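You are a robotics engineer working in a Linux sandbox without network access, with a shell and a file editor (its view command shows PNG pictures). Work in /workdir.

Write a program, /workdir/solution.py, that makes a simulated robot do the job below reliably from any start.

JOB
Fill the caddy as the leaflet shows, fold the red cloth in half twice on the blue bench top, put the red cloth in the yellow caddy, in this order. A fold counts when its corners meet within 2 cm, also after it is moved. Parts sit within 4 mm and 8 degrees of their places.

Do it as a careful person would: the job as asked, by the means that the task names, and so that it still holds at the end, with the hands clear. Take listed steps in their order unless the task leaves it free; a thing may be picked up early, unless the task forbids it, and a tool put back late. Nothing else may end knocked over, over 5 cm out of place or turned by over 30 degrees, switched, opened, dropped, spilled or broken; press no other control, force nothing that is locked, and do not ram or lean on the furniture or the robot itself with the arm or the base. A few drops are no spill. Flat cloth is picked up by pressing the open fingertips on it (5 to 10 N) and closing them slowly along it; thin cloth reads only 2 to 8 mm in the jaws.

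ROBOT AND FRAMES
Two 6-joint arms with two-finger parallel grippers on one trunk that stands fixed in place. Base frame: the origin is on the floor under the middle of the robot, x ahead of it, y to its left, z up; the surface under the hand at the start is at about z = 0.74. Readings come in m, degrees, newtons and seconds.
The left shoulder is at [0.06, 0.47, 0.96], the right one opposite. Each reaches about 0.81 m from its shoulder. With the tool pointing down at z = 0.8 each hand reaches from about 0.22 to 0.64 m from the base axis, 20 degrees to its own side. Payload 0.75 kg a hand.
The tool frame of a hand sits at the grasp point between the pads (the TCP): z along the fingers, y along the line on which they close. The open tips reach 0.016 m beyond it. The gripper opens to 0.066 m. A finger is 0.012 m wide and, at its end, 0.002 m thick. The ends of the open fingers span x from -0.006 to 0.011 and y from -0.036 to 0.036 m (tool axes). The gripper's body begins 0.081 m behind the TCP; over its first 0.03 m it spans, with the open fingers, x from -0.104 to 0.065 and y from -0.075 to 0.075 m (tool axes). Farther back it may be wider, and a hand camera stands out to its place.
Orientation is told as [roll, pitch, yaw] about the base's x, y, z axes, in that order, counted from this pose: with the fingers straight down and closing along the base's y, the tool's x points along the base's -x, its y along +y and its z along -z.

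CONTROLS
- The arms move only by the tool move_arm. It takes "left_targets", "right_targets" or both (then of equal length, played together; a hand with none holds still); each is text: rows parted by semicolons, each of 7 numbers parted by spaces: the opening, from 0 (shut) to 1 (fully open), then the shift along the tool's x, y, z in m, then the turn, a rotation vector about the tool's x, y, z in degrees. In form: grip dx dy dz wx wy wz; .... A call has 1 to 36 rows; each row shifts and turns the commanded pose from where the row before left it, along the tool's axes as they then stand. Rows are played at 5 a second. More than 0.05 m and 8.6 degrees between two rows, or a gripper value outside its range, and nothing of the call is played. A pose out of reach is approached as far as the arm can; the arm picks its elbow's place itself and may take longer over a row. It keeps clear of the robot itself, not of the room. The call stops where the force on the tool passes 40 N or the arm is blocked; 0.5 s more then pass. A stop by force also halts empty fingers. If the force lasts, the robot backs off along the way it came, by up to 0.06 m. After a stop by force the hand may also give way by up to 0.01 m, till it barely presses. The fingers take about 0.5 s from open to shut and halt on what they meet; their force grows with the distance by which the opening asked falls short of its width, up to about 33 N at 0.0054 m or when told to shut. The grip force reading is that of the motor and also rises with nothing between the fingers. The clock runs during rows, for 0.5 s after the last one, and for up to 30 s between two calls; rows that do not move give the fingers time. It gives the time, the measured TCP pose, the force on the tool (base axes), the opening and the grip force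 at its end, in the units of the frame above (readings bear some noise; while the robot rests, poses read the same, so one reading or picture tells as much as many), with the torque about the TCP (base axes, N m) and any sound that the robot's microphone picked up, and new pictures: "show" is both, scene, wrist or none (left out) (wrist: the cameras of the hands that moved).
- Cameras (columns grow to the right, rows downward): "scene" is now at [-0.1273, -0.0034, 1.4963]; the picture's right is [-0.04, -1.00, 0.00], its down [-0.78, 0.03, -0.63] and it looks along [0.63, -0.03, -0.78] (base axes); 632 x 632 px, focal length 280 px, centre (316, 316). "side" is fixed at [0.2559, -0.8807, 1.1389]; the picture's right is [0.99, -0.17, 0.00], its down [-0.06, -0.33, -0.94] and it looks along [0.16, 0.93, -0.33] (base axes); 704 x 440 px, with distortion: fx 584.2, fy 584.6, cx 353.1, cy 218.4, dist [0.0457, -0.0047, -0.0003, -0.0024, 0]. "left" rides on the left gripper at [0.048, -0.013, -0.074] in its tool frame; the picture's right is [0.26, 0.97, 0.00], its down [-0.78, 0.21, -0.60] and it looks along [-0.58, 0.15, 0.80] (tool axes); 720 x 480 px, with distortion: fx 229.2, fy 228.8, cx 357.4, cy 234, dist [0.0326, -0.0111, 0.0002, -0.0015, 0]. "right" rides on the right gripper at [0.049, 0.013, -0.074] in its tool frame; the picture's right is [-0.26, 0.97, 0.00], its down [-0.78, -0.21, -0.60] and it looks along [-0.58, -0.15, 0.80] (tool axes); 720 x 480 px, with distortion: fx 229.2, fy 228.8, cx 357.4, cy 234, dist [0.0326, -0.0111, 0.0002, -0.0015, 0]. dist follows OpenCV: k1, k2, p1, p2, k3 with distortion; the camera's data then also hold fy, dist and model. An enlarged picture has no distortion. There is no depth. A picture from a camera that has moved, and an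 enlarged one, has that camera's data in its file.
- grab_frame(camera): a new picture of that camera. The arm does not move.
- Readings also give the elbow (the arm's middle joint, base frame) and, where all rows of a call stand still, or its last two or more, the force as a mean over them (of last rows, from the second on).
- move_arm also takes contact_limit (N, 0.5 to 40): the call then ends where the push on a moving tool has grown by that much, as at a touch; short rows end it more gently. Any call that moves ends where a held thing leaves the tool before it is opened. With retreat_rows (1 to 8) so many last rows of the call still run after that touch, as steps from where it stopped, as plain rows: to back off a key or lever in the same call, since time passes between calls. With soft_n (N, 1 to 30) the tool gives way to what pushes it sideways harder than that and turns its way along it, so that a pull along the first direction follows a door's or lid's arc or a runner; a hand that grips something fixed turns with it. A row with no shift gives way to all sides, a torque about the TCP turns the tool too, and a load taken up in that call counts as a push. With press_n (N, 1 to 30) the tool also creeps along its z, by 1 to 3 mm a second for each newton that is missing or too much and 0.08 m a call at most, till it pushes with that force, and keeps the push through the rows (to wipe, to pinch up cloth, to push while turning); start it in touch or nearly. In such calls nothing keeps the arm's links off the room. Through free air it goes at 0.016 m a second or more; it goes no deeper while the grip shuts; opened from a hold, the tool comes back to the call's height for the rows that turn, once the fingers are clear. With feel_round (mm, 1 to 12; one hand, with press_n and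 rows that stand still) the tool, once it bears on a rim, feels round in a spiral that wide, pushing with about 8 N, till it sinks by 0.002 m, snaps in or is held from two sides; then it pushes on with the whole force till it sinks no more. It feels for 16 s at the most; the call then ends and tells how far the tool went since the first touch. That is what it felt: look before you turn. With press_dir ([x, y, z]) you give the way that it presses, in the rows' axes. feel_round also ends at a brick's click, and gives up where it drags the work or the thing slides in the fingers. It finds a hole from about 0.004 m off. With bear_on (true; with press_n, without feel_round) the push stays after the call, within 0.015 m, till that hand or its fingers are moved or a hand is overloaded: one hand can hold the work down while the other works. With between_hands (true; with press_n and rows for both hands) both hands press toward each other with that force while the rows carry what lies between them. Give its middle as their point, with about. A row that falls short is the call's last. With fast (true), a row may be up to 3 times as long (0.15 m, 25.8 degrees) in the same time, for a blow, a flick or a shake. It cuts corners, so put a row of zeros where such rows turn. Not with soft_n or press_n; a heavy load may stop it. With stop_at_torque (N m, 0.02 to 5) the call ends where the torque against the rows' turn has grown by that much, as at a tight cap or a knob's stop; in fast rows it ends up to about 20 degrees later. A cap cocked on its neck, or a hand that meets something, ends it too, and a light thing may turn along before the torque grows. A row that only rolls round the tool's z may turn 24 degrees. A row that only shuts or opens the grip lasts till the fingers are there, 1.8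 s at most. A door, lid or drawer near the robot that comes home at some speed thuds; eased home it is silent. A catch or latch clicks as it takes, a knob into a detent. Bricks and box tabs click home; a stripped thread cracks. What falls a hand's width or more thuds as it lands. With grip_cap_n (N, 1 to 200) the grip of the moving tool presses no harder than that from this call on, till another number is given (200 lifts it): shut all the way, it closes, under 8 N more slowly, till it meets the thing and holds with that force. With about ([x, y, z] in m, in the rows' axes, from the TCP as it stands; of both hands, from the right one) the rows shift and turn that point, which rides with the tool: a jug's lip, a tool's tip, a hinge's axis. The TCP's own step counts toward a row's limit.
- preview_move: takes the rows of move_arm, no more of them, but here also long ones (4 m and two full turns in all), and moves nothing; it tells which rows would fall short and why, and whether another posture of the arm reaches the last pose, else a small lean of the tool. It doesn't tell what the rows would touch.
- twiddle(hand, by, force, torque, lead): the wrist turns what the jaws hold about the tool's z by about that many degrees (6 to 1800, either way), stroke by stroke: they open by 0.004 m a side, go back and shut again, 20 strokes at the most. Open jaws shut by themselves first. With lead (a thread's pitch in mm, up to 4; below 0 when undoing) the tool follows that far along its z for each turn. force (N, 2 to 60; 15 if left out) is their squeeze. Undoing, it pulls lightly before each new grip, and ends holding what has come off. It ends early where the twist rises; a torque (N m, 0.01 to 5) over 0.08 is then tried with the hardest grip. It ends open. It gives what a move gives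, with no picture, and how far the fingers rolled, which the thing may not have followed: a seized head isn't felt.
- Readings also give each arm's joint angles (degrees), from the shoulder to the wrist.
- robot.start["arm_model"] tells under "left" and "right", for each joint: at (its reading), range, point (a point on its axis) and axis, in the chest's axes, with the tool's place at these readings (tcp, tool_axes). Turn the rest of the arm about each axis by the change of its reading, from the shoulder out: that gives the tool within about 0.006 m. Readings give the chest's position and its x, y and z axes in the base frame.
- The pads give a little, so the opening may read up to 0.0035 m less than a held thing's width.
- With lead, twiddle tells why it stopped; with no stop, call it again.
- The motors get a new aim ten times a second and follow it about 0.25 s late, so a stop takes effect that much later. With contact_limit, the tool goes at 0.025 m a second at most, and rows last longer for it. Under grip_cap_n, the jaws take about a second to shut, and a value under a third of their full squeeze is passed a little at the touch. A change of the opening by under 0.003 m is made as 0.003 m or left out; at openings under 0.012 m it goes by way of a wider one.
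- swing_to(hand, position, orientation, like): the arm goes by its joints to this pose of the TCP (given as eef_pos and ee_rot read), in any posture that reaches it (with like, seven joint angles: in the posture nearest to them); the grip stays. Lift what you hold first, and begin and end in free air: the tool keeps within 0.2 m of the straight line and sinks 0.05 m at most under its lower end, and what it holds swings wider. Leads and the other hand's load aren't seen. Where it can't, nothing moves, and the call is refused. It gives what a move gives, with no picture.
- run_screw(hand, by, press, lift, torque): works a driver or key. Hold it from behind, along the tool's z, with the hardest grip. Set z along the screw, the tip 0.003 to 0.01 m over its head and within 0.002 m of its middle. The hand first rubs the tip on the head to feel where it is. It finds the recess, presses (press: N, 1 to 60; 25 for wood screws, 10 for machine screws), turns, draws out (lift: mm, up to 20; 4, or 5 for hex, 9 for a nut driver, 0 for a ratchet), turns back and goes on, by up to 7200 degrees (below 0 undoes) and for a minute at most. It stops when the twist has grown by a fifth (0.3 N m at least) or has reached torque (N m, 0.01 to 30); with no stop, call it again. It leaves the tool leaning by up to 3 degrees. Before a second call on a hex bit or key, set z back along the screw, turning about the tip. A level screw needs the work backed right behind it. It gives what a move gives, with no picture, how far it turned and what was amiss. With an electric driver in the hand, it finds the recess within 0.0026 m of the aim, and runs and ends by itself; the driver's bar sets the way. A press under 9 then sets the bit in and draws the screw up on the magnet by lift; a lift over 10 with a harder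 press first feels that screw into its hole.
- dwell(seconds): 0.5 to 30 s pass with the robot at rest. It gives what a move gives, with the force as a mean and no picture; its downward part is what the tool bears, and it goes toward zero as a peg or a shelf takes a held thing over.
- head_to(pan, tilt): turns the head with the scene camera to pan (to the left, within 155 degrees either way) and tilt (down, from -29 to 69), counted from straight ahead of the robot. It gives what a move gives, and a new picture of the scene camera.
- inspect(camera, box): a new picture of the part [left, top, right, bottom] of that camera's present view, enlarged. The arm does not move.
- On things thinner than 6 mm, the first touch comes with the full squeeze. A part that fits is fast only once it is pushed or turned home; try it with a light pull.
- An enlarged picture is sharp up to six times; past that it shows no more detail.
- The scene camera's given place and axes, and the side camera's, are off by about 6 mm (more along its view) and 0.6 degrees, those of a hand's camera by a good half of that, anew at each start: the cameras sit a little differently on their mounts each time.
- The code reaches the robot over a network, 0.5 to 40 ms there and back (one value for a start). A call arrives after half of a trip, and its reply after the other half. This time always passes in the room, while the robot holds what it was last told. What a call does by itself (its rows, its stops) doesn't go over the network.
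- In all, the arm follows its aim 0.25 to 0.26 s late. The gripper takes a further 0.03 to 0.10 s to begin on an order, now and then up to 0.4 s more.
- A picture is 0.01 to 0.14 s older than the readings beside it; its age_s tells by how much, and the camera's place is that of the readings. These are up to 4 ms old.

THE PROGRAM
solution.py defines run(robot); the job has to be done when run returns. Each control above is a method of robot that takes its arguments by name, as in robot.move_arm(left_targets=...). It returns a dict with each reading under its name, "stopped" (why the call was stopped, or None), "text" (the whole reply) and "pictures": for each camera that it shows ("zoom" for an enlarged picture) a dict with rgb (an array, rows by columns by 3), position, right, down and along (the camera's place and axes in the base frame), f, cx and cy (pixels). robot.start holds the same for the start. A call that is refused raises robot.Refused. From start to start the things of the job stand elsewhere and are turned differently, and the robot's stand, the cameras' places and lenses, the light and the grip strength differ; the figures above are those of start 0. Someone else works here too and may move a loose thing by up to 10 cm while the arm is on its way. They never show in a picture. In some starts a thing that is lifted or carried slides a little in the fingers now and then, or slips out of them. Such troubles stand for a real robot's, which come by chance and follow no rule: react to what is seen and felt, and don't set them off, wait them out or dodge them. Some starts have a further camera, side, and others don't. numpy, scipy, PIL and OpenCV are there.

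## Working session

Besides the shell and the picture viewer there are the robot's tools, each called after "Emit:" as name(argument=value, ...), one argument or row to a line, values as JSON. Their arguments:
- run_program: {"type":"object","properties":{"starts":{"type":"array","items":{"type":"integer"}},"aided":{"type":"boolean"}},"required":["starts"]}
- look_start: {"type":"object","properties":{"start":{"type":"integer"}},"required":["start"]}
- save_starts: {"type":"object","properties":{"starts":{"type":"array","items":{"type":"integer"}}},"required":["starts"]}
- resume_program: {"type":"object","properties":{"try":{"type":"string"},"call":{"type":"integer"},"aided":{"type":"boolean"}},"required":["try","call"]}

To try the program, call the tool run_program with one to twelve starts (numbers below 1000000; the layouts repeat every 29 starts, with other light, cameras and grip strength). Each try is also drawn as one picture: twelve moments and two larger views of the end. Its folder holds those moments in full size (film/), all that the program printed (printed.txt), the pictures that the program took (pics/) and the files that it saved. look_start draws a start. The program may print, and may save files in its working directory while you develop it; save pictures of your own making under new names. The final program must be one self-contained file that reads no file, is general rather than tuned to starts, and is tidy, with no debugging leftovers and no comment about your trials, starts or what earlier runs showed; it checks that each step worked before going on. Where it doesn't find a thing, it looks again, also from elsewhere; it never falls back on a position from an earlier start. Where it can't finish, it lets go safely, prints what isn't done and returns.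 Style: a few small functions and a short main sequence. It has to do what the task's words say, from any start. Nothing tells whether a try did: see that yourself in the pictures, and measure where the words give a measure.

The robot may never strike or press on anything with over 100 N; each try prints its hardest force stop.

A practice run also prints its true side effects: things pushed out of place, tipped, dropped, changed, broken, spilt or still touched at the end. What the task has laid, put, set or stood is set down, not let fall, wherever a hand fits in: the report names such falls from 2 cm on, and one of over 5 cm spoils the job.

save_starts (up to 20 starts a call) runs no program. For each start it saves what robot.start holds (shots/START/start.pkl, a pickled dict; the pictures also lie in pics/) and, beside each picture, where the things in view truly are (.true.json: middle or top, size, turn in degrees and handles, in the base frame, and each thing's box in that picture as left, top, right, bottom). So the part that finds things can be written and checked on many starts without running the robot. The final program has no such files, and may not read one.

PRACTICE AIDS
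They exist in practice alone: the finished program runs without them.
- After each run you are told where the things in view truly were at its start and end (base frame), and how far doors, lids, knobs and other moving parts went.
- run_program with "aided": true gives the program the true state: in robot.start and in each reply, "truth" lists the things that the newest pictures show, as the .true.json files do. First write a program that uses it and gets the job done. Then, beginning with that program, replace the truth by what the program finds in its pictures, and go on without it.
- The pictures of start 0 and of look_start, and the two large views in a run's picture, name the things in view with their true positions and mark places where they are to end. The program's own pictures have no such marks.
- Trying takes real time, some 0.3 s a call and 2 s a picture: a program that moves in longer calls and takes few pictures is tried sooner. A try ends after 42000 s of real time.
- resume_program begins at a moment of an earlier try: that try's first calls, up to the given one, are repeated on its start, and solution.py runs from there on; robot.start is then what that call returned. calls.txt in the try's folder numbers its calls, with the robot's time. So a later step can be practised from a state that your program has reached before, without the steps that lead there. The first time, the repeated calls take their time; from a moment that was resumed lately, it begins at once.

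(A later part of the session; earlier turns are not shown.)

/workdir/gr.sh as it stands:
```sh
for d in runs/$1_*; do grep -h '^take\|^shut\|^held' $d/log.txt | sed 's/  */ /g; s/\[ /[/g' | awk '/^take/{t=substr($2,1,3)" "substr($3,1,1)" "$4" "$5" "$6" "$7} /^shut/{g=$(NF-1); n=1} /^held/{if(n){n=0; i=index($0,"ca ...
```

Emit:
run_program(
  starts=[44,21,14,28],
  aided=true,
)

```text
start 44: the program ran to its end; ended at 105 s after 78 calls; force stops 0; side effects: none; picture: runs/100_start44/film.png
truly, at the start (base frame, m): red capped bottle middle [0.269, -0.39, 0.782], turned 78.0 degrees; green capped bottle middle [0.504, -0.156, 0.782], turned 27.0 degrees; blue capped bottle middle [0.258, -0.124, 0.782], turned -127.0 degrees; purple capped bottle middle [0.266, -0.27, 0.782], turned -100.0 degrees; small spirit bottle middle [0.333, -0.142, 0.785], turned -177.0 degrees; thermometer case middle [0.601, -0.099, 0.807], turned -97.0 degrees; black labelling marker middle [0.606, -0.051, 0.807], turned -97.0 degrees; red cloth middle [0.405, 0.165, 0.741], its own corners [[0.226, 0.342, 0.741], [0.277, -0.037, 0.742], [0.574, -0.007, 0.741], [0.524, 0.372, 0.741]], 100% lying open; blue bench top top [0.56, 0.005, 0.74], turned -90.0 degrees; yellow caddy top [0.47, -0.416, 0.745], turned 52.0 degrees; yellow caddy middle [0.487, -0.394, 0.757], turned 52.0 degrees; pen stand middle [0.603, -0.075, 0.755], turned -97.0 degrees
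truly, at the end (base frame, m): red capped bottle middle [0.269, -0.39, 0.782], turned 78.0 degrees; green capped bottle middle [0.504, -0.156, 0.782], turned 27.0 degrees; blue capped bottle middle [0.258, -0.124, 0.782], turned -127.0 degrees; purple capped bottle middle [0.266, -0.27, 0.782], turned -100.0 degrees; small spirit bottle middle [0.333, -0.142, 0.785], turned -177.0 degrees; thermometer case middle [0.601, -0.099, 0.807], turned -97.0 degrees; black labelling marker middle [0.606, -0.051, 0.807], turned -97.0 degrees; red cloth middle [0.394, 0.197, 0.743], its own corners [[0.475, 0.389, 0.741], [0.441, 0.008, 0.741], [0.451, 0.0, 0.743], [0.473, 0.382, 0.743]], 53% lying open; blue bench top top [0.56, 0.005, 0.74], turned -90.0 degrees; yellow caddy top [0.47, -0.416, 0.745], turned 52.0 degrees

start 21: the program ran to its end; ended at 115 s after 83 calls; force stops 0; side effects: none; picture: runs/100_start21/film.png
truly, at the start (base frame, m): red capped bottle middle [0.276, -0.443, 0.782], turned 178.0 degrees; green capped bottle middle [0.284, -0.244, 0.782], turned 101.0 degrees; blue capped bottle middle [0.326, -0.587, 0.782], turned 141.0 degrees; purple capped bottle middle [0.334, -0.172, 0.782], turned 89.0 degrees; small spirit bottle middle [0.439, -0.173, 0.785], turned -179.0 degrees; thermometer case middle [0.614, -0.236, 0.807], turned -87.0 degrees; black labelling marker middle [0.612, -0.188, 0.807], turned -87.0 degrees; red cloth middle [0.377, 0.079, 0.741], its own corners [[0.209, 0.266, 0.741], [0.237, -0.115, 0.742], [0.536, -0.102, 0.741], [0.508, 0.278, 0.741]], 100% lying open; blue bench top top [0.56, -0.045, 0.74], turned -90.0 degrees; yellow caddy top [0.447, -0.434, 0.745], turned 91.0 degrees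; yellow caddy middle [0.447, -0.406, 0.757], turned 91.0 degrees; pen stand middle [0.613, -0.212, 0.755], turned -87.0 degrees
truly, at the end (base frame, m): red capped bottle middle [0.276, -0.443, 0.782], turned 178.0 degrees; green capped bottle middle [0.284, -0.244, 0.782], turned 101.0 degrees; blue capped bottle middle [0.326, -0.587, 0.782], turned 141.0 degrees; purple capped bottle middle [0.334, -0.172, 0.782], turned 89.0 degrees; small spirit bottle middle [0.439, -0.173, 0.785], turned -179.0 degrees; thermometer case middle [0.614, -0.236, 0.807], turned -87.0 degrees; black labelling marker middle [0.612, -0.188, 0.807], turned -87.0 degrees; red cloth middle [0.401, 0.196, 0.742], its own corners [[0.467, 0.396, 0.741], [0.455, 0.035, 0.741], [0.465, 0.003, 0.742], [0.469, 0.382, 0.743]], 53% lying open; blue bench top top [0.56, -0.045, 0.74], turned -90.0 degrees; yellow caddy top [0.447, -0.434, 0.745], turned 91.0 degrees

start 14: the program ran to its end; ended at 172 s after 135 calls; force stops 1, the hardest at 40 N; side effects: none; picture: runs/100_start14/film.png
truly, at the start (base frame, m): red capped bottle middle [0.285, -0.339, 0.782], turned -99.0 degrees; green capped bottle middle [0.22, -0.378, 0.782], turned 176.0 degrees; blue capped bottle middle [0.285, -0.238, 0.782], turned -159.0 degrees; purple capped bottle middle [0.408, -0.484, 0.782], turned 85.0 degrees; small spirit bottle middle [0.252, -0.16, 0.785], turned 67.0 degrees; thermometer case middle [0.606, -0.09, 0.807], turned -92.0 degrees; black labelling marker middle [0.608, -0.042, 0.807], turned -92.0 degrees; red cloth middle [0.387, 0.146, 0.741], its own corners [[0.242, 0.352, 0.741], [0.225, -0.031, 0.742], [0.523, -0.053, 0.741], [0.54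, 0.328, 0.741]], 100% lying open; blue bench top top [0.56, 0.005, 0.74], turned -90.0 degrees; yellow caddy top [0.455, -0.272, 0.745], turned -90.0 degrees; yellow caddy middle [0.455, -0.3, 0.757], turned -90.0 degrees; pen stand middle [0.607, -0.066, 0.755], turned -92.0 degrees
truly, at the end (base frame, m): red capped bottle middle [0.285, -0.339, 0.782], turned -99.0 degrees; green capped bottle middle [0.22, -0.378, 0.782], turned 176.0 degrees; blue capped bottle middle [0.285, -0.238, 0.782], turned -159.0 degrees; purple capped bottle middle [0.408, -0.484, 0.782], turned 85.0 degrees; small spirit bottle middle [0.252, -0.16, 0.785], turned 67.0 degrees; thermometer case middle [0.606, -0.09, 0.807], turned -92.0 degrees; black labelling marker middle [0.608, -0.042, 0.807], turned -92.0 degrees; red cloth middle [0.47, 0.252, 0.747], its own corners [[0.555, 0.43, 0.741], [0.461, 0.059, 0.741], [0.473, 0.047, 0.741], [0.567, 0.407, 0.741]], 42% lying open; blue bench top top [0.56, 0.005, 0.74], turned -90.0 degrees; yellow caddy top [0.455, -0.272, 0.745], turned -90.0 degrees

start 28: the program ran to its end; ended at 90 s after 73 calls; force stops 1, the hardest at 40 N; side effects: none; picture: runs/100_start28/film.png
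truly, at the start (base frame, m): red capped bottle middle [0.336, -0.406, 0.782], turned -97.0 degrees; green capped bottle middle [0.446, -0.541, 0.782], turned -136.0 degrees; blue capped bottle middle [0.352, -0.308, 0.782], turned -153.0 degrees; purple capped bottle middle [0.453, -0.121, 0.782], turned -34.0 degrees; small spirit bottle middle [0.337, -0.247, 0.785], turned 89.0 degrees; thermometer case middle [0.589, -0.17, 0.807], turned -99.0 degrees; black labelling marker middle [0.596, -0.122, 0.807], turned -99.0 degrees; red cloth middle [0.419, 0.154, 0.741], its own corners [[0.247, 0.337, 0.741], [0.284, -0.044, 0.742], [0.582, -0.024, 0.741], [0.545, 0.356, 0.741]], 100% lying open; blue bench top top [0.56, 0.005, 0.74], turned -90.0 degrees; yellow caddy top [0.593, -0.339, 0.745], turned -178.0 degrees; pen stand middle [0.593, -0.146, 0.755], turned -99.0 degrees; yellow caddy middle [0.565, -0.34, 0.757], turned -178.0 degrees; leaflet middle [0.758, 0.078, 0.873], turned -88.0 degrees
truly, at the end (base frame, m): red capped bottle middle [0.336, -0.406, 0.782], turned -97.0 degrees; green capped bottle middle [0.446, -0.541, 0.782], turned -136.0 degrees; blue capped bottle middle [0.352, -0.308, 0.782], turned -153.0 degrees; purple capped bottle middle [0.453, -0.121, 0.782], turned -34.0 degrees; small spirit bottle middle [0.337, -0.247, 0.785], turned 89.0 degrees; thermometer case middle [0.589, -0.17, 0.807], turned -99.0 degrees; black labelling marker middle [0.596, -0.122, 0.807], turned -99.0 degrees; red cloth middle [0.504, 0.136, 0.748], its own corners [[0.523, 0.339, 0.741], [0.475, -0.014, 0.741], [0.511, -0.054, 0.741], [0.527, 0.321, 0.743]], 32% lying open; blue bench top top [0.56, 0.005, 0.74], turned -90.0 degrees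; yellow caddy top [0.593, -0.339, 0.745], turned -178.0 degrees
```

```bash
cd /workdir && for s in 44 21 14 28; do echo == $s; grep -E "^(Q|L|TEXT|STOP) " runs/100_start$s/log.txt | sed 's/, /,/g' | cut -c1-130;  grep "^C see" runs/100_start$s/log.txt | tail -1; done
```

```text
== 44
Q | t6 -6 [21,26] =0 g24 | t6 -7 [19,23] =-3 g24
L hang left [7,30,-129] [32,20,-120] right [5,-8,-131] [24,-17,-123] pairs 28 22
L long 0 left [123,29,-11] [119,22,-9] right [121,-10,-10] [128,-16,-8] pairs 8 9
L hang left [1,31,-128] [22,21,-120] right [7,-6,-131] [16,-16,-123] pairs 24 16
L long 0.022 left [126,30,-9] [127,20,-7] right [123,-9,-10] [124,-18,-9] pairs 10 9
L long 0.03 left [126,29,-9] [126,18,-7] right [92,13,-11] [120,-15,4] pairs 11 42
L long 0.04 left [126,28,-9] [127,18,-7] right [90,12,-11] [119,-15,1] pairs 10 41
L long 0 left [127,28,-8] [123,21,-6] right [119,-9,-9] [128,-15,-7] pairs 8 11
C see 102.8 [475, 378, 1] rel [[-38, -381, 0], [-28, -389, 2], [-2, -7, 2]] S 390 pairs 8 13 0.759 0.53 
== 21
Q | t6 1 [22,25] =5 g26 | t6 -3 [18,22] =0 g26
L hang left [7,27,-129] [27,14,-120] right [8,-13,-131] [22,-26,-117] pairs 25 24
L long 0 left [121,28,-11] [122,14,-9] right [125,-12,-9] [123,-23,-8] pairs 14 11
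L hang left [8,26,-129] [22,15,-121] right [16,-13,-131] [22,-27,-117] pairs 20 21
L long 0.022 left [122,28,-9] [123,15,-7] right [126,-11,-12] [119,-25,-11] pairs 13 16
L long 0.03 left [122,24,-11] [124,11,-9] right [109,10,-9] [119,-24,-8] pairs 13 35
L long 0.04 left [120,26,-10] [122,13,-8] right [91,3,-10] [122,-20,0] pairs 13 40
L long 0 left [123,29,-9] [125,15,-7] right [109,9,-9] [120,-24,-8] pairs 14 35
C see 112.8 [470, 393, 1] rel [[-11, -361, 0], [-1, -393, 1], [2, -14, 2]] S 393 pairs 14 34 0.759 0.53 
== 14
STOP 54.8 stopped in row 8 (left hand): the held thing left the tool; the commanded pose is now the measured one
Q | t6 12 [43,9] =-21 g20 | t6 -6 [16,32] =10 g23
Q | t6 -6 [16,24] =3 g26 | t6 1 [20,21] =2 g26
L hang left [12,25,-130] [23,13,-120] right [7,-14,-130] [34,-30,-116] pairs 19 34
L long 0 left [121,27,-10] [120,15,-8] right [125,-14,-9] [127,-23,-8] pairs 12 9
L hang left [2,25,-131] [19,12,-121] right [19,-12,-130] [31,-26,-118] pairs 24 22
L long 0.022 left [122,26,-10] [124,16,-9] right [128,-12,-10] [125,-28,-10] pairs 10 16
TEXT 143.7 left hand out of reach,approached as far as the arm can: row 3 (row 3: the arm can't take that pose from this posture; 
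L long 0.03 left [10,30,-122] [17,16,-118] right [1,-11,-108] [10,-26,-108] pairs 16 17
TEXT 144.5 left hand out of reach,approached as far as the arm can: row 1 (row 1: the arm can't take that pose from this posture; 
TEXT 145.2 left hand out of reach,approached as far as the arm can: row 1 (row 1: the arm can't take that pose from this posture; 
L long 0.04 left [17,30,-115] [22,17,-114] right [26,-6,-96] [36,-20,-95] pairs 14 17
L long 0 left [61,15,-59] [74,-7,-59] right [44,-4,-39] [60,-17,-39] pairs 26 21
STOP 157.9 stopped in row 8 (right hand): the force on the tool passed its limit at 40 N (the readings are from after the stop); t
TEXT 160.7 left hand out of reach,approached as far as the arm can: row 2 (row 2: joint 6 at its end (1 is at the shoulder); short
C see 170.2 [563, 422, 1] rel [[-92, -371, 0], [-80, -383, 0], [12, -23, 0]] S 392 pairs 26 17 0.775 0.42 
== 28
Q | t6 6 [23,22] =5 g26 | t6 -3 [18,23] =2 g26
L hang left [0,31,-132] [29,17,-122] right [4,-8,-132] [10,-20,-120] pairs 34 18
TEXT 57.8 left hand out of reach,approached as far as the arm can: row 4 (row 4: the arm can't take that pose from this posture; s
L long 0 left [-5,31,-128] [10,18,-122] right [-3,-9,-126] [8,-21,-118] pairs 21 18
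TEXT 63.9 right hand out of reach,approached as far as the arm can: row 22 (row 22: the arm is stretched; short by 0.009 m and 1.0
L hang left [6,26,-132] [26,22,-119] right [-41,-10,-126] [8,-53,-107] pairs 24 67
STOP 66.7 stopped in row 11 (right hand): the force on the tool passed its limit at 40 N (the readings are from after the stop); t
C see 88.9 [524, 324, 1] rel [[-51, -353, 0], [-15, -393, 0], [4, -18, 2]] S 393 pairs 19 54 0.784 0.32 
```

```bash
cd /workdir && wc -l src/*.py && cat src/f_fold.py
```

```text
   114 src/a_base.py
   106 src/b_item.py
   265 src/b_view.py
   380 src/c_arm.py
   305 src/d_fill.py
    24 src/e1.py
    11 src/e10.py
     6 src/e11.py
    12 src/e12.py
     7 src/e13.py
    14 src/e14.py
    15 src/e15.py
    23 src/e16.py
     5 src/e17.py
     5 src/e18.py
    35 src/e19.py
    23 src/e2.py
    23 src/e20.py
     6 src/e21.py
     6 src/e22.py
     6 src/e23.py
     6 src/e24.py
    29 src/e3.py
    22 src/e4.py
    41 src/e5.py
    40 src/e6.py
    16 src/e7.py
    20 src/e8.py
    32 src/e9.py
    98 src/e_haul.py
   350 src/f_fold.py
     7 src/g1.py
     7 src/g2.py
    12 src/g3.py
   100 src/g_main.py
    13 src/h1.py
    43 src/h2.py
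    35 src/h3.py
    30 src/h4.py
    14 src/h5.py
    25 src/i1.py
     1 src/i2.py
    34 src/j1.py
    30 src/j2.py
    29 src/p_cloth.py
    52 src/q_cloth.py
     4 src/r1.py
     4 src/r2.py
     6 src/r3.py
     5 src/r4.py
    40 src/s_cloth.py
   117 src/t_cloth.py
    43 src/u_cloth.py
    31 src/v_cloth.py
    73 src/vis0.py
    82 src/w_cloth.py
   162 src/x_cloth.py
    64 src/x_dev.py
    47 src/x_dev2.py
     9 src/x_resume.py
    63 src/xlib.py
    53 src/y_cloth.py
    54 src/z_cloth.py
  3334 total
# ---------------------------------------------------------------- handling the cloth

EX, EY = np.eye(3)[:2]
CREASE = 0.023                      # how much cloth stands above the fingertips in a pinch
TAB = 0.024                         # how much cloth lies between the fingers in a grip on its faces


def box_round(points, margin):
    return list(itertools.product(*zip(np.min(points, 0) - margin, np.max(points, 0) + margin)))


def see_cloth(cell):
    """The cloth in an enlarged scene picture, with the arms aside."""
    cell.clear()
    view = cell.scene(box_round(Cloth(cell.turn_head(20)).outline, 0.04))
    cloth_truth(cell,'see',Cloth(view)) #DEV
    return Cloth(view)


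def hover(arm, pose, cloth):
    """Go over a pose on the cloth, and measure the hand's place on the cloth's outline."""
    arm.swing(arm.eased(shifted(pose, UP * 0.13)))
    arm.jaws(1)
    view = arm.look()
    eye, information, met = cloth.fit(view)
    print('sight',arm.side,met.sum(),len(met),(gap(arm.eye(),eye)*U).round(1),cloth.shows(view)) #DEV
    if met.sum() >= 25 and norm(gap(view.pose, eye)[:3]) < 0.025:
        arm.doubt[[12, 13], [12, 13]] += 0.003 ** 2
        arm.learn_eye(eye, information)
    elif not cloth.shows(view):
        raise Trouble("the cloth isn't where it was")


def align(arm, pose, cloth, point, *ways):
    """Look closely at the cloth's sides that lie these ways from a point on it, with the hand turned as in
    the pose, and correct the arm's place by them."""
    rims = np.array([cloth.rim(point, way) for way in ways])
    over = arm.eased(frame(pose[:3, :3], rims.mean(0) + UP * 0.06) @ frame(origin=(-0.035, 0, 0)) @ inv(TIP))
    arm.swing(arm.eased(shifted(over, UP * 0.07)))
    arm.jaws(0)
    arm.move(over)
    seen = Cloth(arm.look(box_round(rims, np.array([0.04, 0.04, 0]))))
    shift = sum(rim - seen.rim(rim - way * 0.022, way) for rim, way in zip(rims, ways))
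    print('align',mm(shift)) #DEV
    if norm(shift) > 0.02:
        raise Trouble("the cloth isn't where it was")
    arm.errors = arm.errors + np.r_[np.zeros(12), shift, 0]
    arm.jaws(1)


def rise(arm):
    """Take the push off the bench and go up."""
    arm.cell.play({arm: [(shifted(arm.aim, UP * lift), arm.grip) for lift in (0.02, 0.04)]})
    arm.move(arm.eased(shifted(arm.hand(), UP * 0.1)))


def slide(arm, cloth, start, *goals):
    """Press the open fingertips on the cloth and slide it along the bench."""
    hover(arm, start, cloth)
    arm.press(start, 4)
    arm.move(*goals, step=0.015, press_n=7)
    say(arm,'slid',goals[-1]) #DEV
    rise(arm)


def clench(cell, arms):
    """Shut the fingers on cloth; where they halt with a weak grip, shut them anew."""
    cell.play({arm: [(arm.aim, 0)] for arm in arms}, grip_cap_n=200)
    for slack in (0.03, 0.05, 0.015, 0.08):
        weak = [arm for arm in arms if arm.reading("gripper_force") < 14]
        if weak:
            print('FIRM',[(a.reading('finger_gap'),a.reading('gripper_force')) for a in weak]) #DEV
            cell.play({arm: [(arm.aim, arm.reading("finger_gap") / 0.066 + slack), (arm.aim, 0)] for arm in weak})


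def slip_out(arm, way):
    """Let go of cloth that lies on the lower finger: that one stays, then slides out along a way."""
    across = arm.hand()[:3, 1] * np.sign(arm.hand()[2, 1])
    arm.cell.play({arm: [(shifted(arm.aim, across * 0.033 * x), x) for x in (0.2, 0.3, 0.4)]})
    hand = arm.hand()
    arm.move(*(arm.eased(shifted(hand, way * out + UP * up)) for out, up in ((0.035, 0.004), (0.055, 0.03), (0.06, 0.12))),
             step=0.015)


# ---------------------------------------------------------------- the first fold

def pinch_pose(arm, point, yaw, most):
    """The pose for a pinch that leans no more than the arm needs; None if that is more than `most` degrees."""
    poses = (tip_pose(point, yaw, tilt) for tilt in rad(np.arange(6, most, 2)))
    return next((pose for pose in poses if arm.stretch(pose) < 0.572), None)


def right_limit(cell):
    """The y to which the cloth is brought for the right hand, which has to stay clear of the filled caddy."""
    tall = max(seat(cell.caddy, part)[1, 3] for part in PARTS)
    return max(0.0, caddy_corners(cell.caddy)[:, 1].max() + 0.04, tall + 0.13)


def fold_place(cell, cloth):
    """Where the middle of the cloth is to lie, so that both hands reach it."""
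    return np.array([np.clip(cloth.middle[0] - 0.02, 0.395, 0.41), right_limit(cell) + cloth.width / 2, BENCH + 0.001])


def draw_near(cell, cloth):
    """Slide the flat cloth by its right edge to where the right hand reaches it."""
    start = cloth.rim(cloth.middle, -cloth.leftward) + cloth.leftward * 0.03 - UP * 0.001
    goal = fold_place(cell, cloth) - EY * (cloth.width / 2 - 0.03)
    slide(cell.left, cloth, tip_pose(start, heading(-cloth.leftward)), tip_pose(goal, -np.pi / 2))


def middle_poses(cell, cloth, most):
    """For each hand, its pose for a pinch at its end of the cloth's middle line; None if out of reach."""
    poses = {}
    for arm, near, far, side, more in ((cell.left, 0, 3, 1, 0.001), (cell.right, 1, 2, -1, 0.003)):
        outward = cloth.leftward * side
        point = cloth.corners[far] + unit(cloth.corners[near] - cloth.corners[far]) * (cloth.depth / 2 + more)
        point = cloth.rim(point - outward * 0.03, outward) - outward * 0.019 - UP * 0.001
        poses[arm] = pinch_pose(arm, point, heading(-outward), most)
    return poses


def nip(cell, poses):
    """Press the open fingertips on the cloth and close them slowly along it."""
    light = {}
    for arm, pose in poses.items():
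        arm.jaws(0.7, grip_cap_n=200)
        light[arm] = arm.press(pose, 8)
    A=ab(cell,poses) #DEV
    cell.play({arm: [(shifted(arm.aim, -UP * 0.0002 * (i % 2)), x) for i, x in enumerate(np.linspace(0.635, 0.18, 8))]
               for arm in poses})
    cell.play({arm: [(light[arm], 0.18), (shifted(light[arm], UP * 0.0005), 0.18)] for arm in poses})
    clench(cell, poses)
    pinch_note(cell,poses,A) #DEV


def pinched_evenly(cell, cloth, depth):
    """Whether both hands hold cloth, and have drawn the near corners in by no more than a finger's travel."""
    view = cell.scene(box_round(cloth.outline, 0.04))
    drawn = [(cloth.corner(near, view) - cloth.corners[3 - near]) @ cloth.ahead + depth for near in (0, 1)]
    print('drawn',mm(drawn)) #DEV
    return max(drawn) < 0.032 and min(arm.reading("finger_gap") for arm in cell.arms) >= 0.0017


def smooth(cell, depth):
    """Undo the pinch: the fingers open along the cloth, and a ridge that is left is drawn out by the far half."""
    cell.play({arm: [(shifted(arm.loaded(arm.aim, -UP * 6), UP * 0.0002 * (i % 2)), x)
                     for i, x in enumerate(np.linspace(0, 0.85, 12))] for arm in cell.arms})
    for arm in cell.arms:
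        rise(arm)
    cloth = see_cloth(cell)
    ridge = depth - cloth.sides.min()
    if ridge > 0.012:
        point = cloth.middle + cloth.ahead * 0.075 + cloth.leftward * 0.06 * np.sign(cloth.sides[1] - cloth.sides[0])
        arm, way = min(cell.arms, key=lambda arm: norm(point - arm.shoulder)), cloth.ahead * (ridge + 0.012)
        goal = arm.eased(tip_pose(point + way, heading(way)))
        slide(arm, cloth, shifted(goal, -way), goal)


def lay_in_half(cell, cloth, poses):
    """Lift the cloth by its middle line, so that it hangs in two halves, and lay it down toward the robot."""
    left, right = ((pose @ TIP)[:3, 3] for pose in poses.values())
    start = frame(turn(UP * heading(np.cross(left - right, UP))), (left + right) / 2)
    half = cloth.depth / 2
    hang, goal = half - CREASE, frame(origin=fold_place(cell, cloth) - EX * (half / 2 - CREASE))
    drag = hang + 0.03

    def go(*stops):
        cell.move({arm: [arm.eased(line @ nudge([-x, 0, z, 0, -rad(roll), 0]) @ inv(start) @ poses[arm])
                         for line, x, z, roll in stops] for arm in poses}, step=0.02)

    top = shifted(goal, EX * drag)
    go((start, 0, 0.02, 0), (start, 0, half / 2, 0), (blend(start, top, 0.1), 0, half, 0),
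       *((blend(start, top, share), 0, half + 0.02, 0) for share in (0.25, 0.5, 0.75, 1)))
    go(*((goal, -drag * (1 - share), height, 15 * share) for share, height in
         ((0, hang + 0.005), (0.25, hang - 0.02), (0.45, hang * 0.68), (0.65, hang * 0.44), (0.85, hang * 0.2), (1, 0.008))))
    cell.play({arm: [(arm.aim, 0.25), (arm.aim, 0.45)] for arm in poses})
    go((goal, 0.04, 0.012, 15), (goal, 0.045, 0.04, 15), (goal, 0.04, 0.13, 15))


def first_fold(cell, depth):
    """Fold the far half of the cloth, which is that deep, on the near half."""
    most = 23
    for _ in range(8):
        cloth = see_cloth(cell)
        poses = middle_poses(cell, cloth, most)
        if any(pose is None for pose in poses.values()):
            draw_near(cell, cloth)
            most += 10
            continue
        for arm, pose in poses.items():
            hover(arm, pose, cloth)
        cell.cloth=cloth #DEV
        nip(cell, poses)
        if pinched_evenly(cell, cloth, depth):
            return lay_in_half(cell, cloth, poses)
        smooth(cell, depth)
    raise Trouble("the fingers don't get hold of the cloth's middle")


# ---------------------------------------------------------------- gripping the cloth at the bench's edge

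# Where and how the left hand grips: its x on the bench's edge and its yaw and roll; how far the cloth hangs over; the
# left and right corner of its open side, and how far ahead of that side the grip is; from where the lower finger comes in;
# the least thickness of all the layers.
EdgeGrip = collections.namedtuple("EdgeGrip", "x yaw roll overhang corners inset outward least")
END_GRIP = EdgeGrip(0.39, 0, rad(-38), 0.034, (3, 2), -0.06, (0, 0.033, 0), 0.0018)
CORNER_GRIP = EdgeGrip(0.375, rad(45), rad(-45), 0.037, (0, 1), 0.03, (-0.052, 0.019, 0), 0.003)


class Brink:
    """The bench's left edge, over which the folded cloth is slid so that a finger gets under it."""

    def __init__(self, cell, grip):
        """Measure the cloth while it lies flat; find the edge, and feel for it with the hand turned as it will grip."""
        self.cell, self.arm, self.grip, cloth = cell, cell.left, grip, see_cloth(cell)
        self.axes = tip_pose(np.zeros(3), grip.yaw, 0, grip.roll)[:3, :3]
        left, right = map(cloth.corner, grip.corners)
        self.length = norm(left - right)
        self.offset = inv(self.anchor(cloth)) @ on_bench(left, heading(left - right) - np.pi / 2)
        xs, start = np.arange(grip.x - 0.06, grip.x + 0.1, 0.004), cloth.outline[:, 1].max()
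        ys = find_brink(cell.scene(), xs, np.arange(start - 0.06, 1.1, 0.001)) + np.arange(-0.03, 0.03, 0.001)
        self.y = find_brink(cell.scene([(xs[0], ys[0], BENCH), (xs[-1], ys[-1], BENCH)]), xs, ys)
        print('brink',round(self.y,4)) #DEV
        self.errors = self.feel()

    def anchor(self, cloth):
        """What hangs over droops, so the cloth's place is measured at its right corner."""
        return cloth.side_frame(self.grip.corners[1], self.length - 0.05)

    def feel(self):
        """Touch the bench's top and its side with shut fingers. Gives the arm's errors there."""
        arm, x = self.arm, self.grip.x
        top, side = (frame(self.axes, point - way * (np.abs(way @ self.axes[:, :2]) @ [0.006, 0.002])) @ inv(TIP)
                     for way, point in ((-UP, (x, self.y - 0.025, BENCH)), (-EY, (x, self.y, BENCH - 0.012))))
        arm.swing(arm.eased(shifted(top, UP * 0.1)))
        arm.jaws(0)
        arm.doubt[[13, 14], [13, 14]] += 0.005 ** 2
        self.cell.play({arm: [(arm.press(top, 4), 0)]})
        arm.move(shifted(top, UP * 0.02), shifted(side, EY * 0.016 + UP * 0.032), step=0.02)
        self.cell.play({arm: [(shifted(arm.press(side, 2, -EY), EY * 0.012), 0)]})
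        say(arm,'off',shifted(side,EY*.012)) #DEV
        arm.move(arm.eased(shifted(side, EY * 0.012 + UP * 0.12)), step=0.02)
        arm.jaws(1)
        return arm.errors

    def slide_out(self):
        """Slide the cloth till its left side hangs over. Gives the cloth and a frame at its left corner."""
        goal = on_bench((self.grip.x - self.grip.inset, self.y + self.grip.overhang))
        for _ in range(5):
            cloth = see_cloth(self.cell)
            corner = self.anchor(cloth) @ self.offset
            print('edge',(gap(goal,corner)*U).round(1)[[0,1,5]],round(self.length,3)); inF(self.cell,'edge',corner) #DEV
            if np.all(np.abs(gap(goal, corner)[[0, 1, 5]]) < (0.02, 0.004, rad(4))):
                return cloth, corner
            touch = tip_pose((apply(inv(corner), cloth.middle)[0], -self.grip.overhang - 0.03, 0.003), -np.pi / 2)
            slide(self.arm, cloth, corner @ touch, goal @ touch)
        raise Trouble("the cloth doesn't slide to the bench's edge")

    def take(self, cloth, corner):
        """Grip all the overhanging layers from above and below; the lower finger rises as the jaws close."""
        arm, inset, outward = self.arm, self.grip.inset, corner[:3, :3] @ self.grip.outward
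        shut = corner @ frame(self.axes, (inset, -TAB, 0)) @ inv(TIP)

        def opened(back, height, opening):
            return shifted(shut, outward * back + UP * height + shut[:3, 1] * np.sign(shut[2, 1]) * opening / 2)

        arm.errors, under = self.errors, 0.015 - 0.066 * abs(shut[2, 1])
        align(arm, shut, cloth, apply(corner, (inset, -self.grip.overhang - 0.025, 0.002)), -corner[:3, 0] * np.sign(inset))
        arm.move(arm.eased(opened(1, 0.03, 0.066)), arm.eased(opened(1, under, 0.066)), step=0.02)
        arm.move(opened(0, under, 0.066), step=0.015)
        arm.settle(opened(0, under, 0.066), 0.002, 2)
        say(arm,'under',opened(0, under, 0.066)) #DEV
        heights, openings = np.linspace((under, 0.066), (0.002, 0.016), 9)[1:].T
        rows = list(zip(arm.aims([opened(0, *stage) for stage in zip(heights, openings)]), openings / 0.066))
        self.cell.play({arm: rows})
        clench(self.cell, [arm])
        say(arm,'shut',opened(0,.002,.016)); inF(self.cell,'shut',corner,1); intool(arm) #DEV
        if arm.reading("finger_gap") < self.grip.least:
            self.cell.play({arm: rows[::-1]})
            arm.move(arm.eased(opened(1, under, 0.066)), arm.eased(opened(1, 0.03, 0.066)), step=0.02)
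            raise Trouble("the fingers haven't got all the layers of the cloth")


# ---------------------------------------------------------------- the second fold

def second_fold(cell, brink):
    """Take the left end of the once folded cloth by its faces and lay it over on the right end."""
    arm, inset, length, (cloth, strip) = cell.left, brink.grip.inset, brink.length, brink.slide_out()
    radius = length / 2 - TAB

    def over(across, height, roll, drift=np.zeros(3)):
        point = (inset, -length / 2 - across * radius, height * radius)
        return arm.eased(shifted(strip @ tip_pose(point, 0, 0, rad(roll)), drift))

    align(arm, over(1, 0, 45), cloth, apply(strip, (-0.035, 0.035 - length, 0.002)), strip[:3, 0], -strip[:3, 1])
    landing = arm.errors
    arm.move(shifted(arm.hand(), UP * 0.07))
    brink.take(cloth, strip)
    arm.move(over(-0.97, 0.08, -38), over(-0.88, 0.22, -38), over(-0.6, 0.42, -20), over(-0.3, 0.48, 5), over(0, 0.48, 30), step=0.02)
    print('switch',(gap(arm.hand(),arm.hand(None,landing))*U).round(1)) #DEV
    arm.errors = landing
    arm.move(over(0.3, 0.44, 45), over(0.55, 0.38, 45), over(0.75, 0.3, 45), step=0.02)
    drift = cloth.corner(1, cell.scene(box_round(cloth.corners[1:2], 0.05))) - cloth.corner(1)
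    print('drift',mm(drift),round(length,3)); inF(cell,'mid',strip) #DEV
    drift = drift + strip[:3, :3] @ [0.003, 0.001, 0]
    arm.move(over(0.96, 0.16, 45, drift), over(1, 0.09, 45, drift), step=0.015)
    arm.settle(over(1, 0.09, 45, drift), 0.002, 2)
    say(arm,'laid',over(1,.09,45,drift)); inF(cell,'laid',strip,1) #DEV
    slip_out(arm, -strip[:3, 1])
    arm.park(); inF(cell,'fold2',strip,1) #DEV


# ---------------------------------------------------------------- putting the cloth in the caddy

def turn_cloth(cell):
    """Turn the twice folded cloth round on the spot, so that its open corner becomes the near left one."""
    cloth = see_cloth(cell)
    middle = cloth.middle + UP * 0.003
    slide(cell.left, cloth, tip_pose(middle, heading(cloth.leftward)),
          *(tip_pose((0.42, *middle[1:]), yaw) for yaw in (0, -np.pi / 2)))


def lay_in(cell, brink, errors):
    """Lift the folded cloth by its open corner, let it hang, and lay it out in the bay, where the arm has these errors."""
    arm, (cloth, packet) = cell.left, brink.slide_out()
    size = np.array([cloth.depth, -brink.length, 0])
    brink.take(cloth, packet)
    held = inv(packet) @ arm.hand() @ TIP
    way, length = unit((size - held[:3, 3]) * [1, 1, 0]), norm((size - held[:3, 3])[:2]) - 0.008

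    def over(corner, onward, height, lean):
        axes = turn(np.cross(way, UP) * rad(lean)) @ held[:3, :3]
        return arm.eased(corner @ frame(axes, held[:3, 3] * [1, 1, 0] + (way * onward + UP * height) * length) @ inv(TIP))

    arm.move(*(over(packet, *stop) for stop in ((0, 0.05, 0), (0.085, 0.25, 0), (0.25, 0.55, -5), (0.47, 0.8, -10),
                                                 (0.68, 0.97, -15), (0.76, 1.2, -17))), step=0.02)
    cloth_truth(cell,'hang',pic=True); intool(arm) #DEV
    overview(cell)
    arm.errors = errors
    place = cell.caddy @ frame(origin=BAY + (0.004, 0.004, 0) - size / 2)
    if V.get('bench'): place=on_bench((.45,.12))@frame(origin=-size/2) #DEV
    arm.move(shifted(over(packet, 0.76, 1.55, -17), -EY * 0.1), over(place, 0.3, 1.55, -17), over(place, 0.8, 1.45, -17),
             over(place, 0.82, 1.1, -17))
    cloth_truth(cell,'over',pic=True,F=place) #DEV
    arm.move(*(over(place, onward, height, -17) for onward, height in
               ((0.8, 0.98), (0.72, 0.9), (0.55, 0.72), (0.33, 0.5), (0.13, 0.27), (0, 0.07))), step=0.015)
    say(arm,'laid',over(place,0,.07,-17)); cloth_truth(cell,'laid',pic=True,F=place) #DEV
    slip_out(arm, -place[:3, :3] @ way)
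    arm.park(); cloth_truth(cell,'in',pic=True,F=place) #DEV
```

```bash
cd /workdir && cat src/j2.py && cat src/g_main.py && cat mk.sh mkf.sh strip.py
```

```text
# first fold: several ways down with one pinch
def fill(cell): pass
def lay_in_half(cell, cloth, poses):
    left, right = ((pose @ TIP)[:3, 3] for pose in poses.values())
    start = frame(turn(UP * heading(np.cross(left - right, UP))), (left + right) / 2)
    half = cloth.depth / 2
    hang, goal = half - CREASE, frame(origin=fold_place(cell, cloth) - EX * (half / 2 - CREASE))
    drag = hang + 0.03
    def go(*stops):
        cell.move({arm: [arm.eased(line @ nudge([-x, 0, z, 0, -rad(roll), 0]) @ inv(start) @ poses[arm])
                         for line, x, z, roll in stops] for arm in poses}, step=0.02)
    def note(tag):
        cell.scene([[.28,-.03,.74],[.6,-.03,.74],[.55,.25,.92],[.28,.25,.74]]); c=own(cell); l,r=cell.left.tip(),cell.right.tip()
        print('L',tag,'left',mm(c[0]-l),mm(c[3]-l),'right',mm(c[1]-r),mm(c[2]-r),'pairs',spread(c[[0,3]]),spread(c[[1,2]]))
    drag=hang+.075
    top = shifted(goal, EX * drag)
    go((start, 0, 0.02, 0), (start, 0, half / 2, 0), (blend(start, top, 0.1), 0, half, 5),
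       *((blend(start, top, share), 0, half + 0.02, 45*share) for share in (0.25, 0.5, 0.75, 1)))
    P=[(0,hang+.01,45),(.25,hang-.008,45),(.65,hang*.8,35),(.8,hang*.6,28),(.92,hang*.33,20),(1,.008,15)]
    for i,bad in enumerate((0,.022,.03,.04,0)):
        if i in (0,1): note('hang')
        stops=[(s,min(h,hang-bad) if bad else h,r) for s,h,r in P]
        if i==3: stops=[(0,hang-bad,45),(.1,hang-bad,45),(.2,hang-.015,45)]+[(s,min(h,hang-.015),r) for s,h,r in P[1:]]
        go(*((goal, -drag * (1 - share), height, r) for share, height,r in stops))
        note(f'long {bad}')
        if i<4: go((goal,-.02,.05,10),(goal,-.08,.12,20),(goal,-.12,half+.02,30),(goal,-drag,half+.02,45))
    cell.play({arm: [(arm.aim, 0.25), (arm.aim, 0.45)] for arm in poses})
    go((goal, 0.04, 0.012, 15), (goal, 0.045, 0.04, 15), (goal, 0.04, 0.13, 15))
    see_cloth(cell)
    raise KeyError('END')
# ---------------------------------------------------------------- the job

def withdraw(cell):
    """Let go safely: what a hand holds is lowered first."""
    for arm in cell.arms:
        with contextlib.suppress(Trouble, cell.robot.Refused):
            drop = (arm.tip() if arm.held is None else (arm.hand() @ arm.held)[:3, 3])[2] - BENCH - 0.01
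            if arm.grip == 0 and arm.reading("finger_gap") > 0.001 and drop > 0.01:
                arm.move(arm.eased(shifted(arm.hand(), -UP * drop)), contact_limit=15)
        with contextlib.suppress(Trouble, cell.robot.Refused):
            arm.held = None
            arm.jaws(max(arm.grip, 0.7))
            if arm.tip()[2] < BENCH + 0.15:
                rise(arm)


def persist(cell, step, *arguments, till=None):
    """Take a step with the cloth, and anew after a mishap; `till` looks whether it has worked."""
    for _ in range(3):
        try:
            outcome = step(cell, *arguments)
            if till is None:
                return outcome
        except Trouble as trouble:
            print(f"{trouble}; trying again")
            withdraw(cell)
        if till and till():
            return
    raise Trouble(f"the step '{step.__name__.replace('_', ' ')}' doesn't work")


def halved(cell, size, side):
    """Whether the cloth, which had that depth and width, is now half as long on one side."""
    cloth = see_cloth(cell)
    seen = np.array([cloth.depth, cloth.width])
    if np.abs(seen - size / (1 + np.eye(2)[side])).max() < 0.035:
        return True
    if np.abs(seen - size).max() < 0.045:
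        return False
    raise Trouble("the cloth is out of shape")


def in_bay(cell):
    """Whether the cloth lies in the caddy's bay."""
    cloth = see_cloth(cell)
    cloth_truth(cell,'bay',F=cell.caddy@frame(origin=BAY)) #DEV
    return norm((apply(inv(cell.caddy), cloth.middle) - BAY)[:2]) < 0.04


def fold(cell):
    flat = see_cloth(cell)
    size = np.array([flat.depth, flat.width])
    persist(cell, first_fold, flat.depth, till=lambda: halved(cell, size, 0))
    cell.more=dict(size=size); save(cell,'fold1') #DEV
    persist(cell, second_fold, persist(cell, Brink, END_GRIP), till=lambda: halved(cell, size / (2, 1), 1))


def put_away(cell):
    """Slide the caddy within the left hand's reach, lay the cloth in it, and slide it back."""
    overview(cell)
    home = cell.caddy
    haul(cell, BERTH)
    try:
        cell.left.doubt[range(12, 15), range(12, 15)] += 0.008 ** 2
        calibrate(cell.left)
        errors = cell.left.errors
        persist(cell, turn_cloth)
        cell.more=dict(home=home,errors=errors); save(cell,'turned') #DEV
        persist(cell, lay_in, persist(cell, Brink, CORNER_GRIP), errors, till=lambda: in_bay(cell))
        save(cell,'laid') #DEV
    finally:
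        withdraw(cell)
        haul(cell, home)


def check(cell):
    missing = [part.name for part in PARTS if not seated(cell, part)] + ["cloth"] * (not in_bay(cell))
    if missing:
        raise Trouble(f"not seen in the caddy: {', '.join(missing)}")


def run(robot):
    cell = Cell(robot)
    todo = {"fill the caddy": fill, "fold the cloth": fold, "put the cloth in the caddy": put_away, "check it all": check}
    try:
        _note(robot.start) #DEV
        survey(cell)
        if TRUTH: cell.G=to_scene(cell) #DEV
        for arm in cell.arms:
            calibrate(arm)
            arm.park()
        for name, step in list(todo.items()):
            step(cell)
            del todo[name]
            save(cell,step.__name__) #DEV
        print("The job is done.")
    except Exception as trouble:
        import traceback; print(traceback.format_exc()[-900:]) #DEV
        withdraw(cell)
        print(f"Stopped, because {trouble}. Not done: {', '.join(todo)}.")
#!/bin/bash
cd /workdir; cat src/a_base.py src/b_view.py src/b_item.py src/c_arm.py $(for f in "$@"; do echo src/$f.py; done) > solution.py; python3 -m py_compile solution.py; date
#!/bin/bash
/workdir/mk.sh d_fill e_haul f_fold x_dev x_dev2 g_main x_resume
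# strip.py: build the final, self-contained solution.py
import re,subprocess
s=''.join(open(f'/workdir/src/{n}.py').read().rstrip('\n')+'\n\n\n' for n in 'a_base b_view b_item c_arm d_fill e_haul f_fold g_main'.split())
s='\n'.join(l for l in s.split('\n') if '#DEV' not in l).rstrip('\n')+'\n'
open('/workdir/solution.py','w').write(s); compile(s,'s','exec')
print(len(s.split('\n')),'lines; longest',max(map(len,s.split('\n'))),'; leftovers',re.findall(r"\b(?:V\[|TRUTH|keep\(|say\(|mm\()",s))
```

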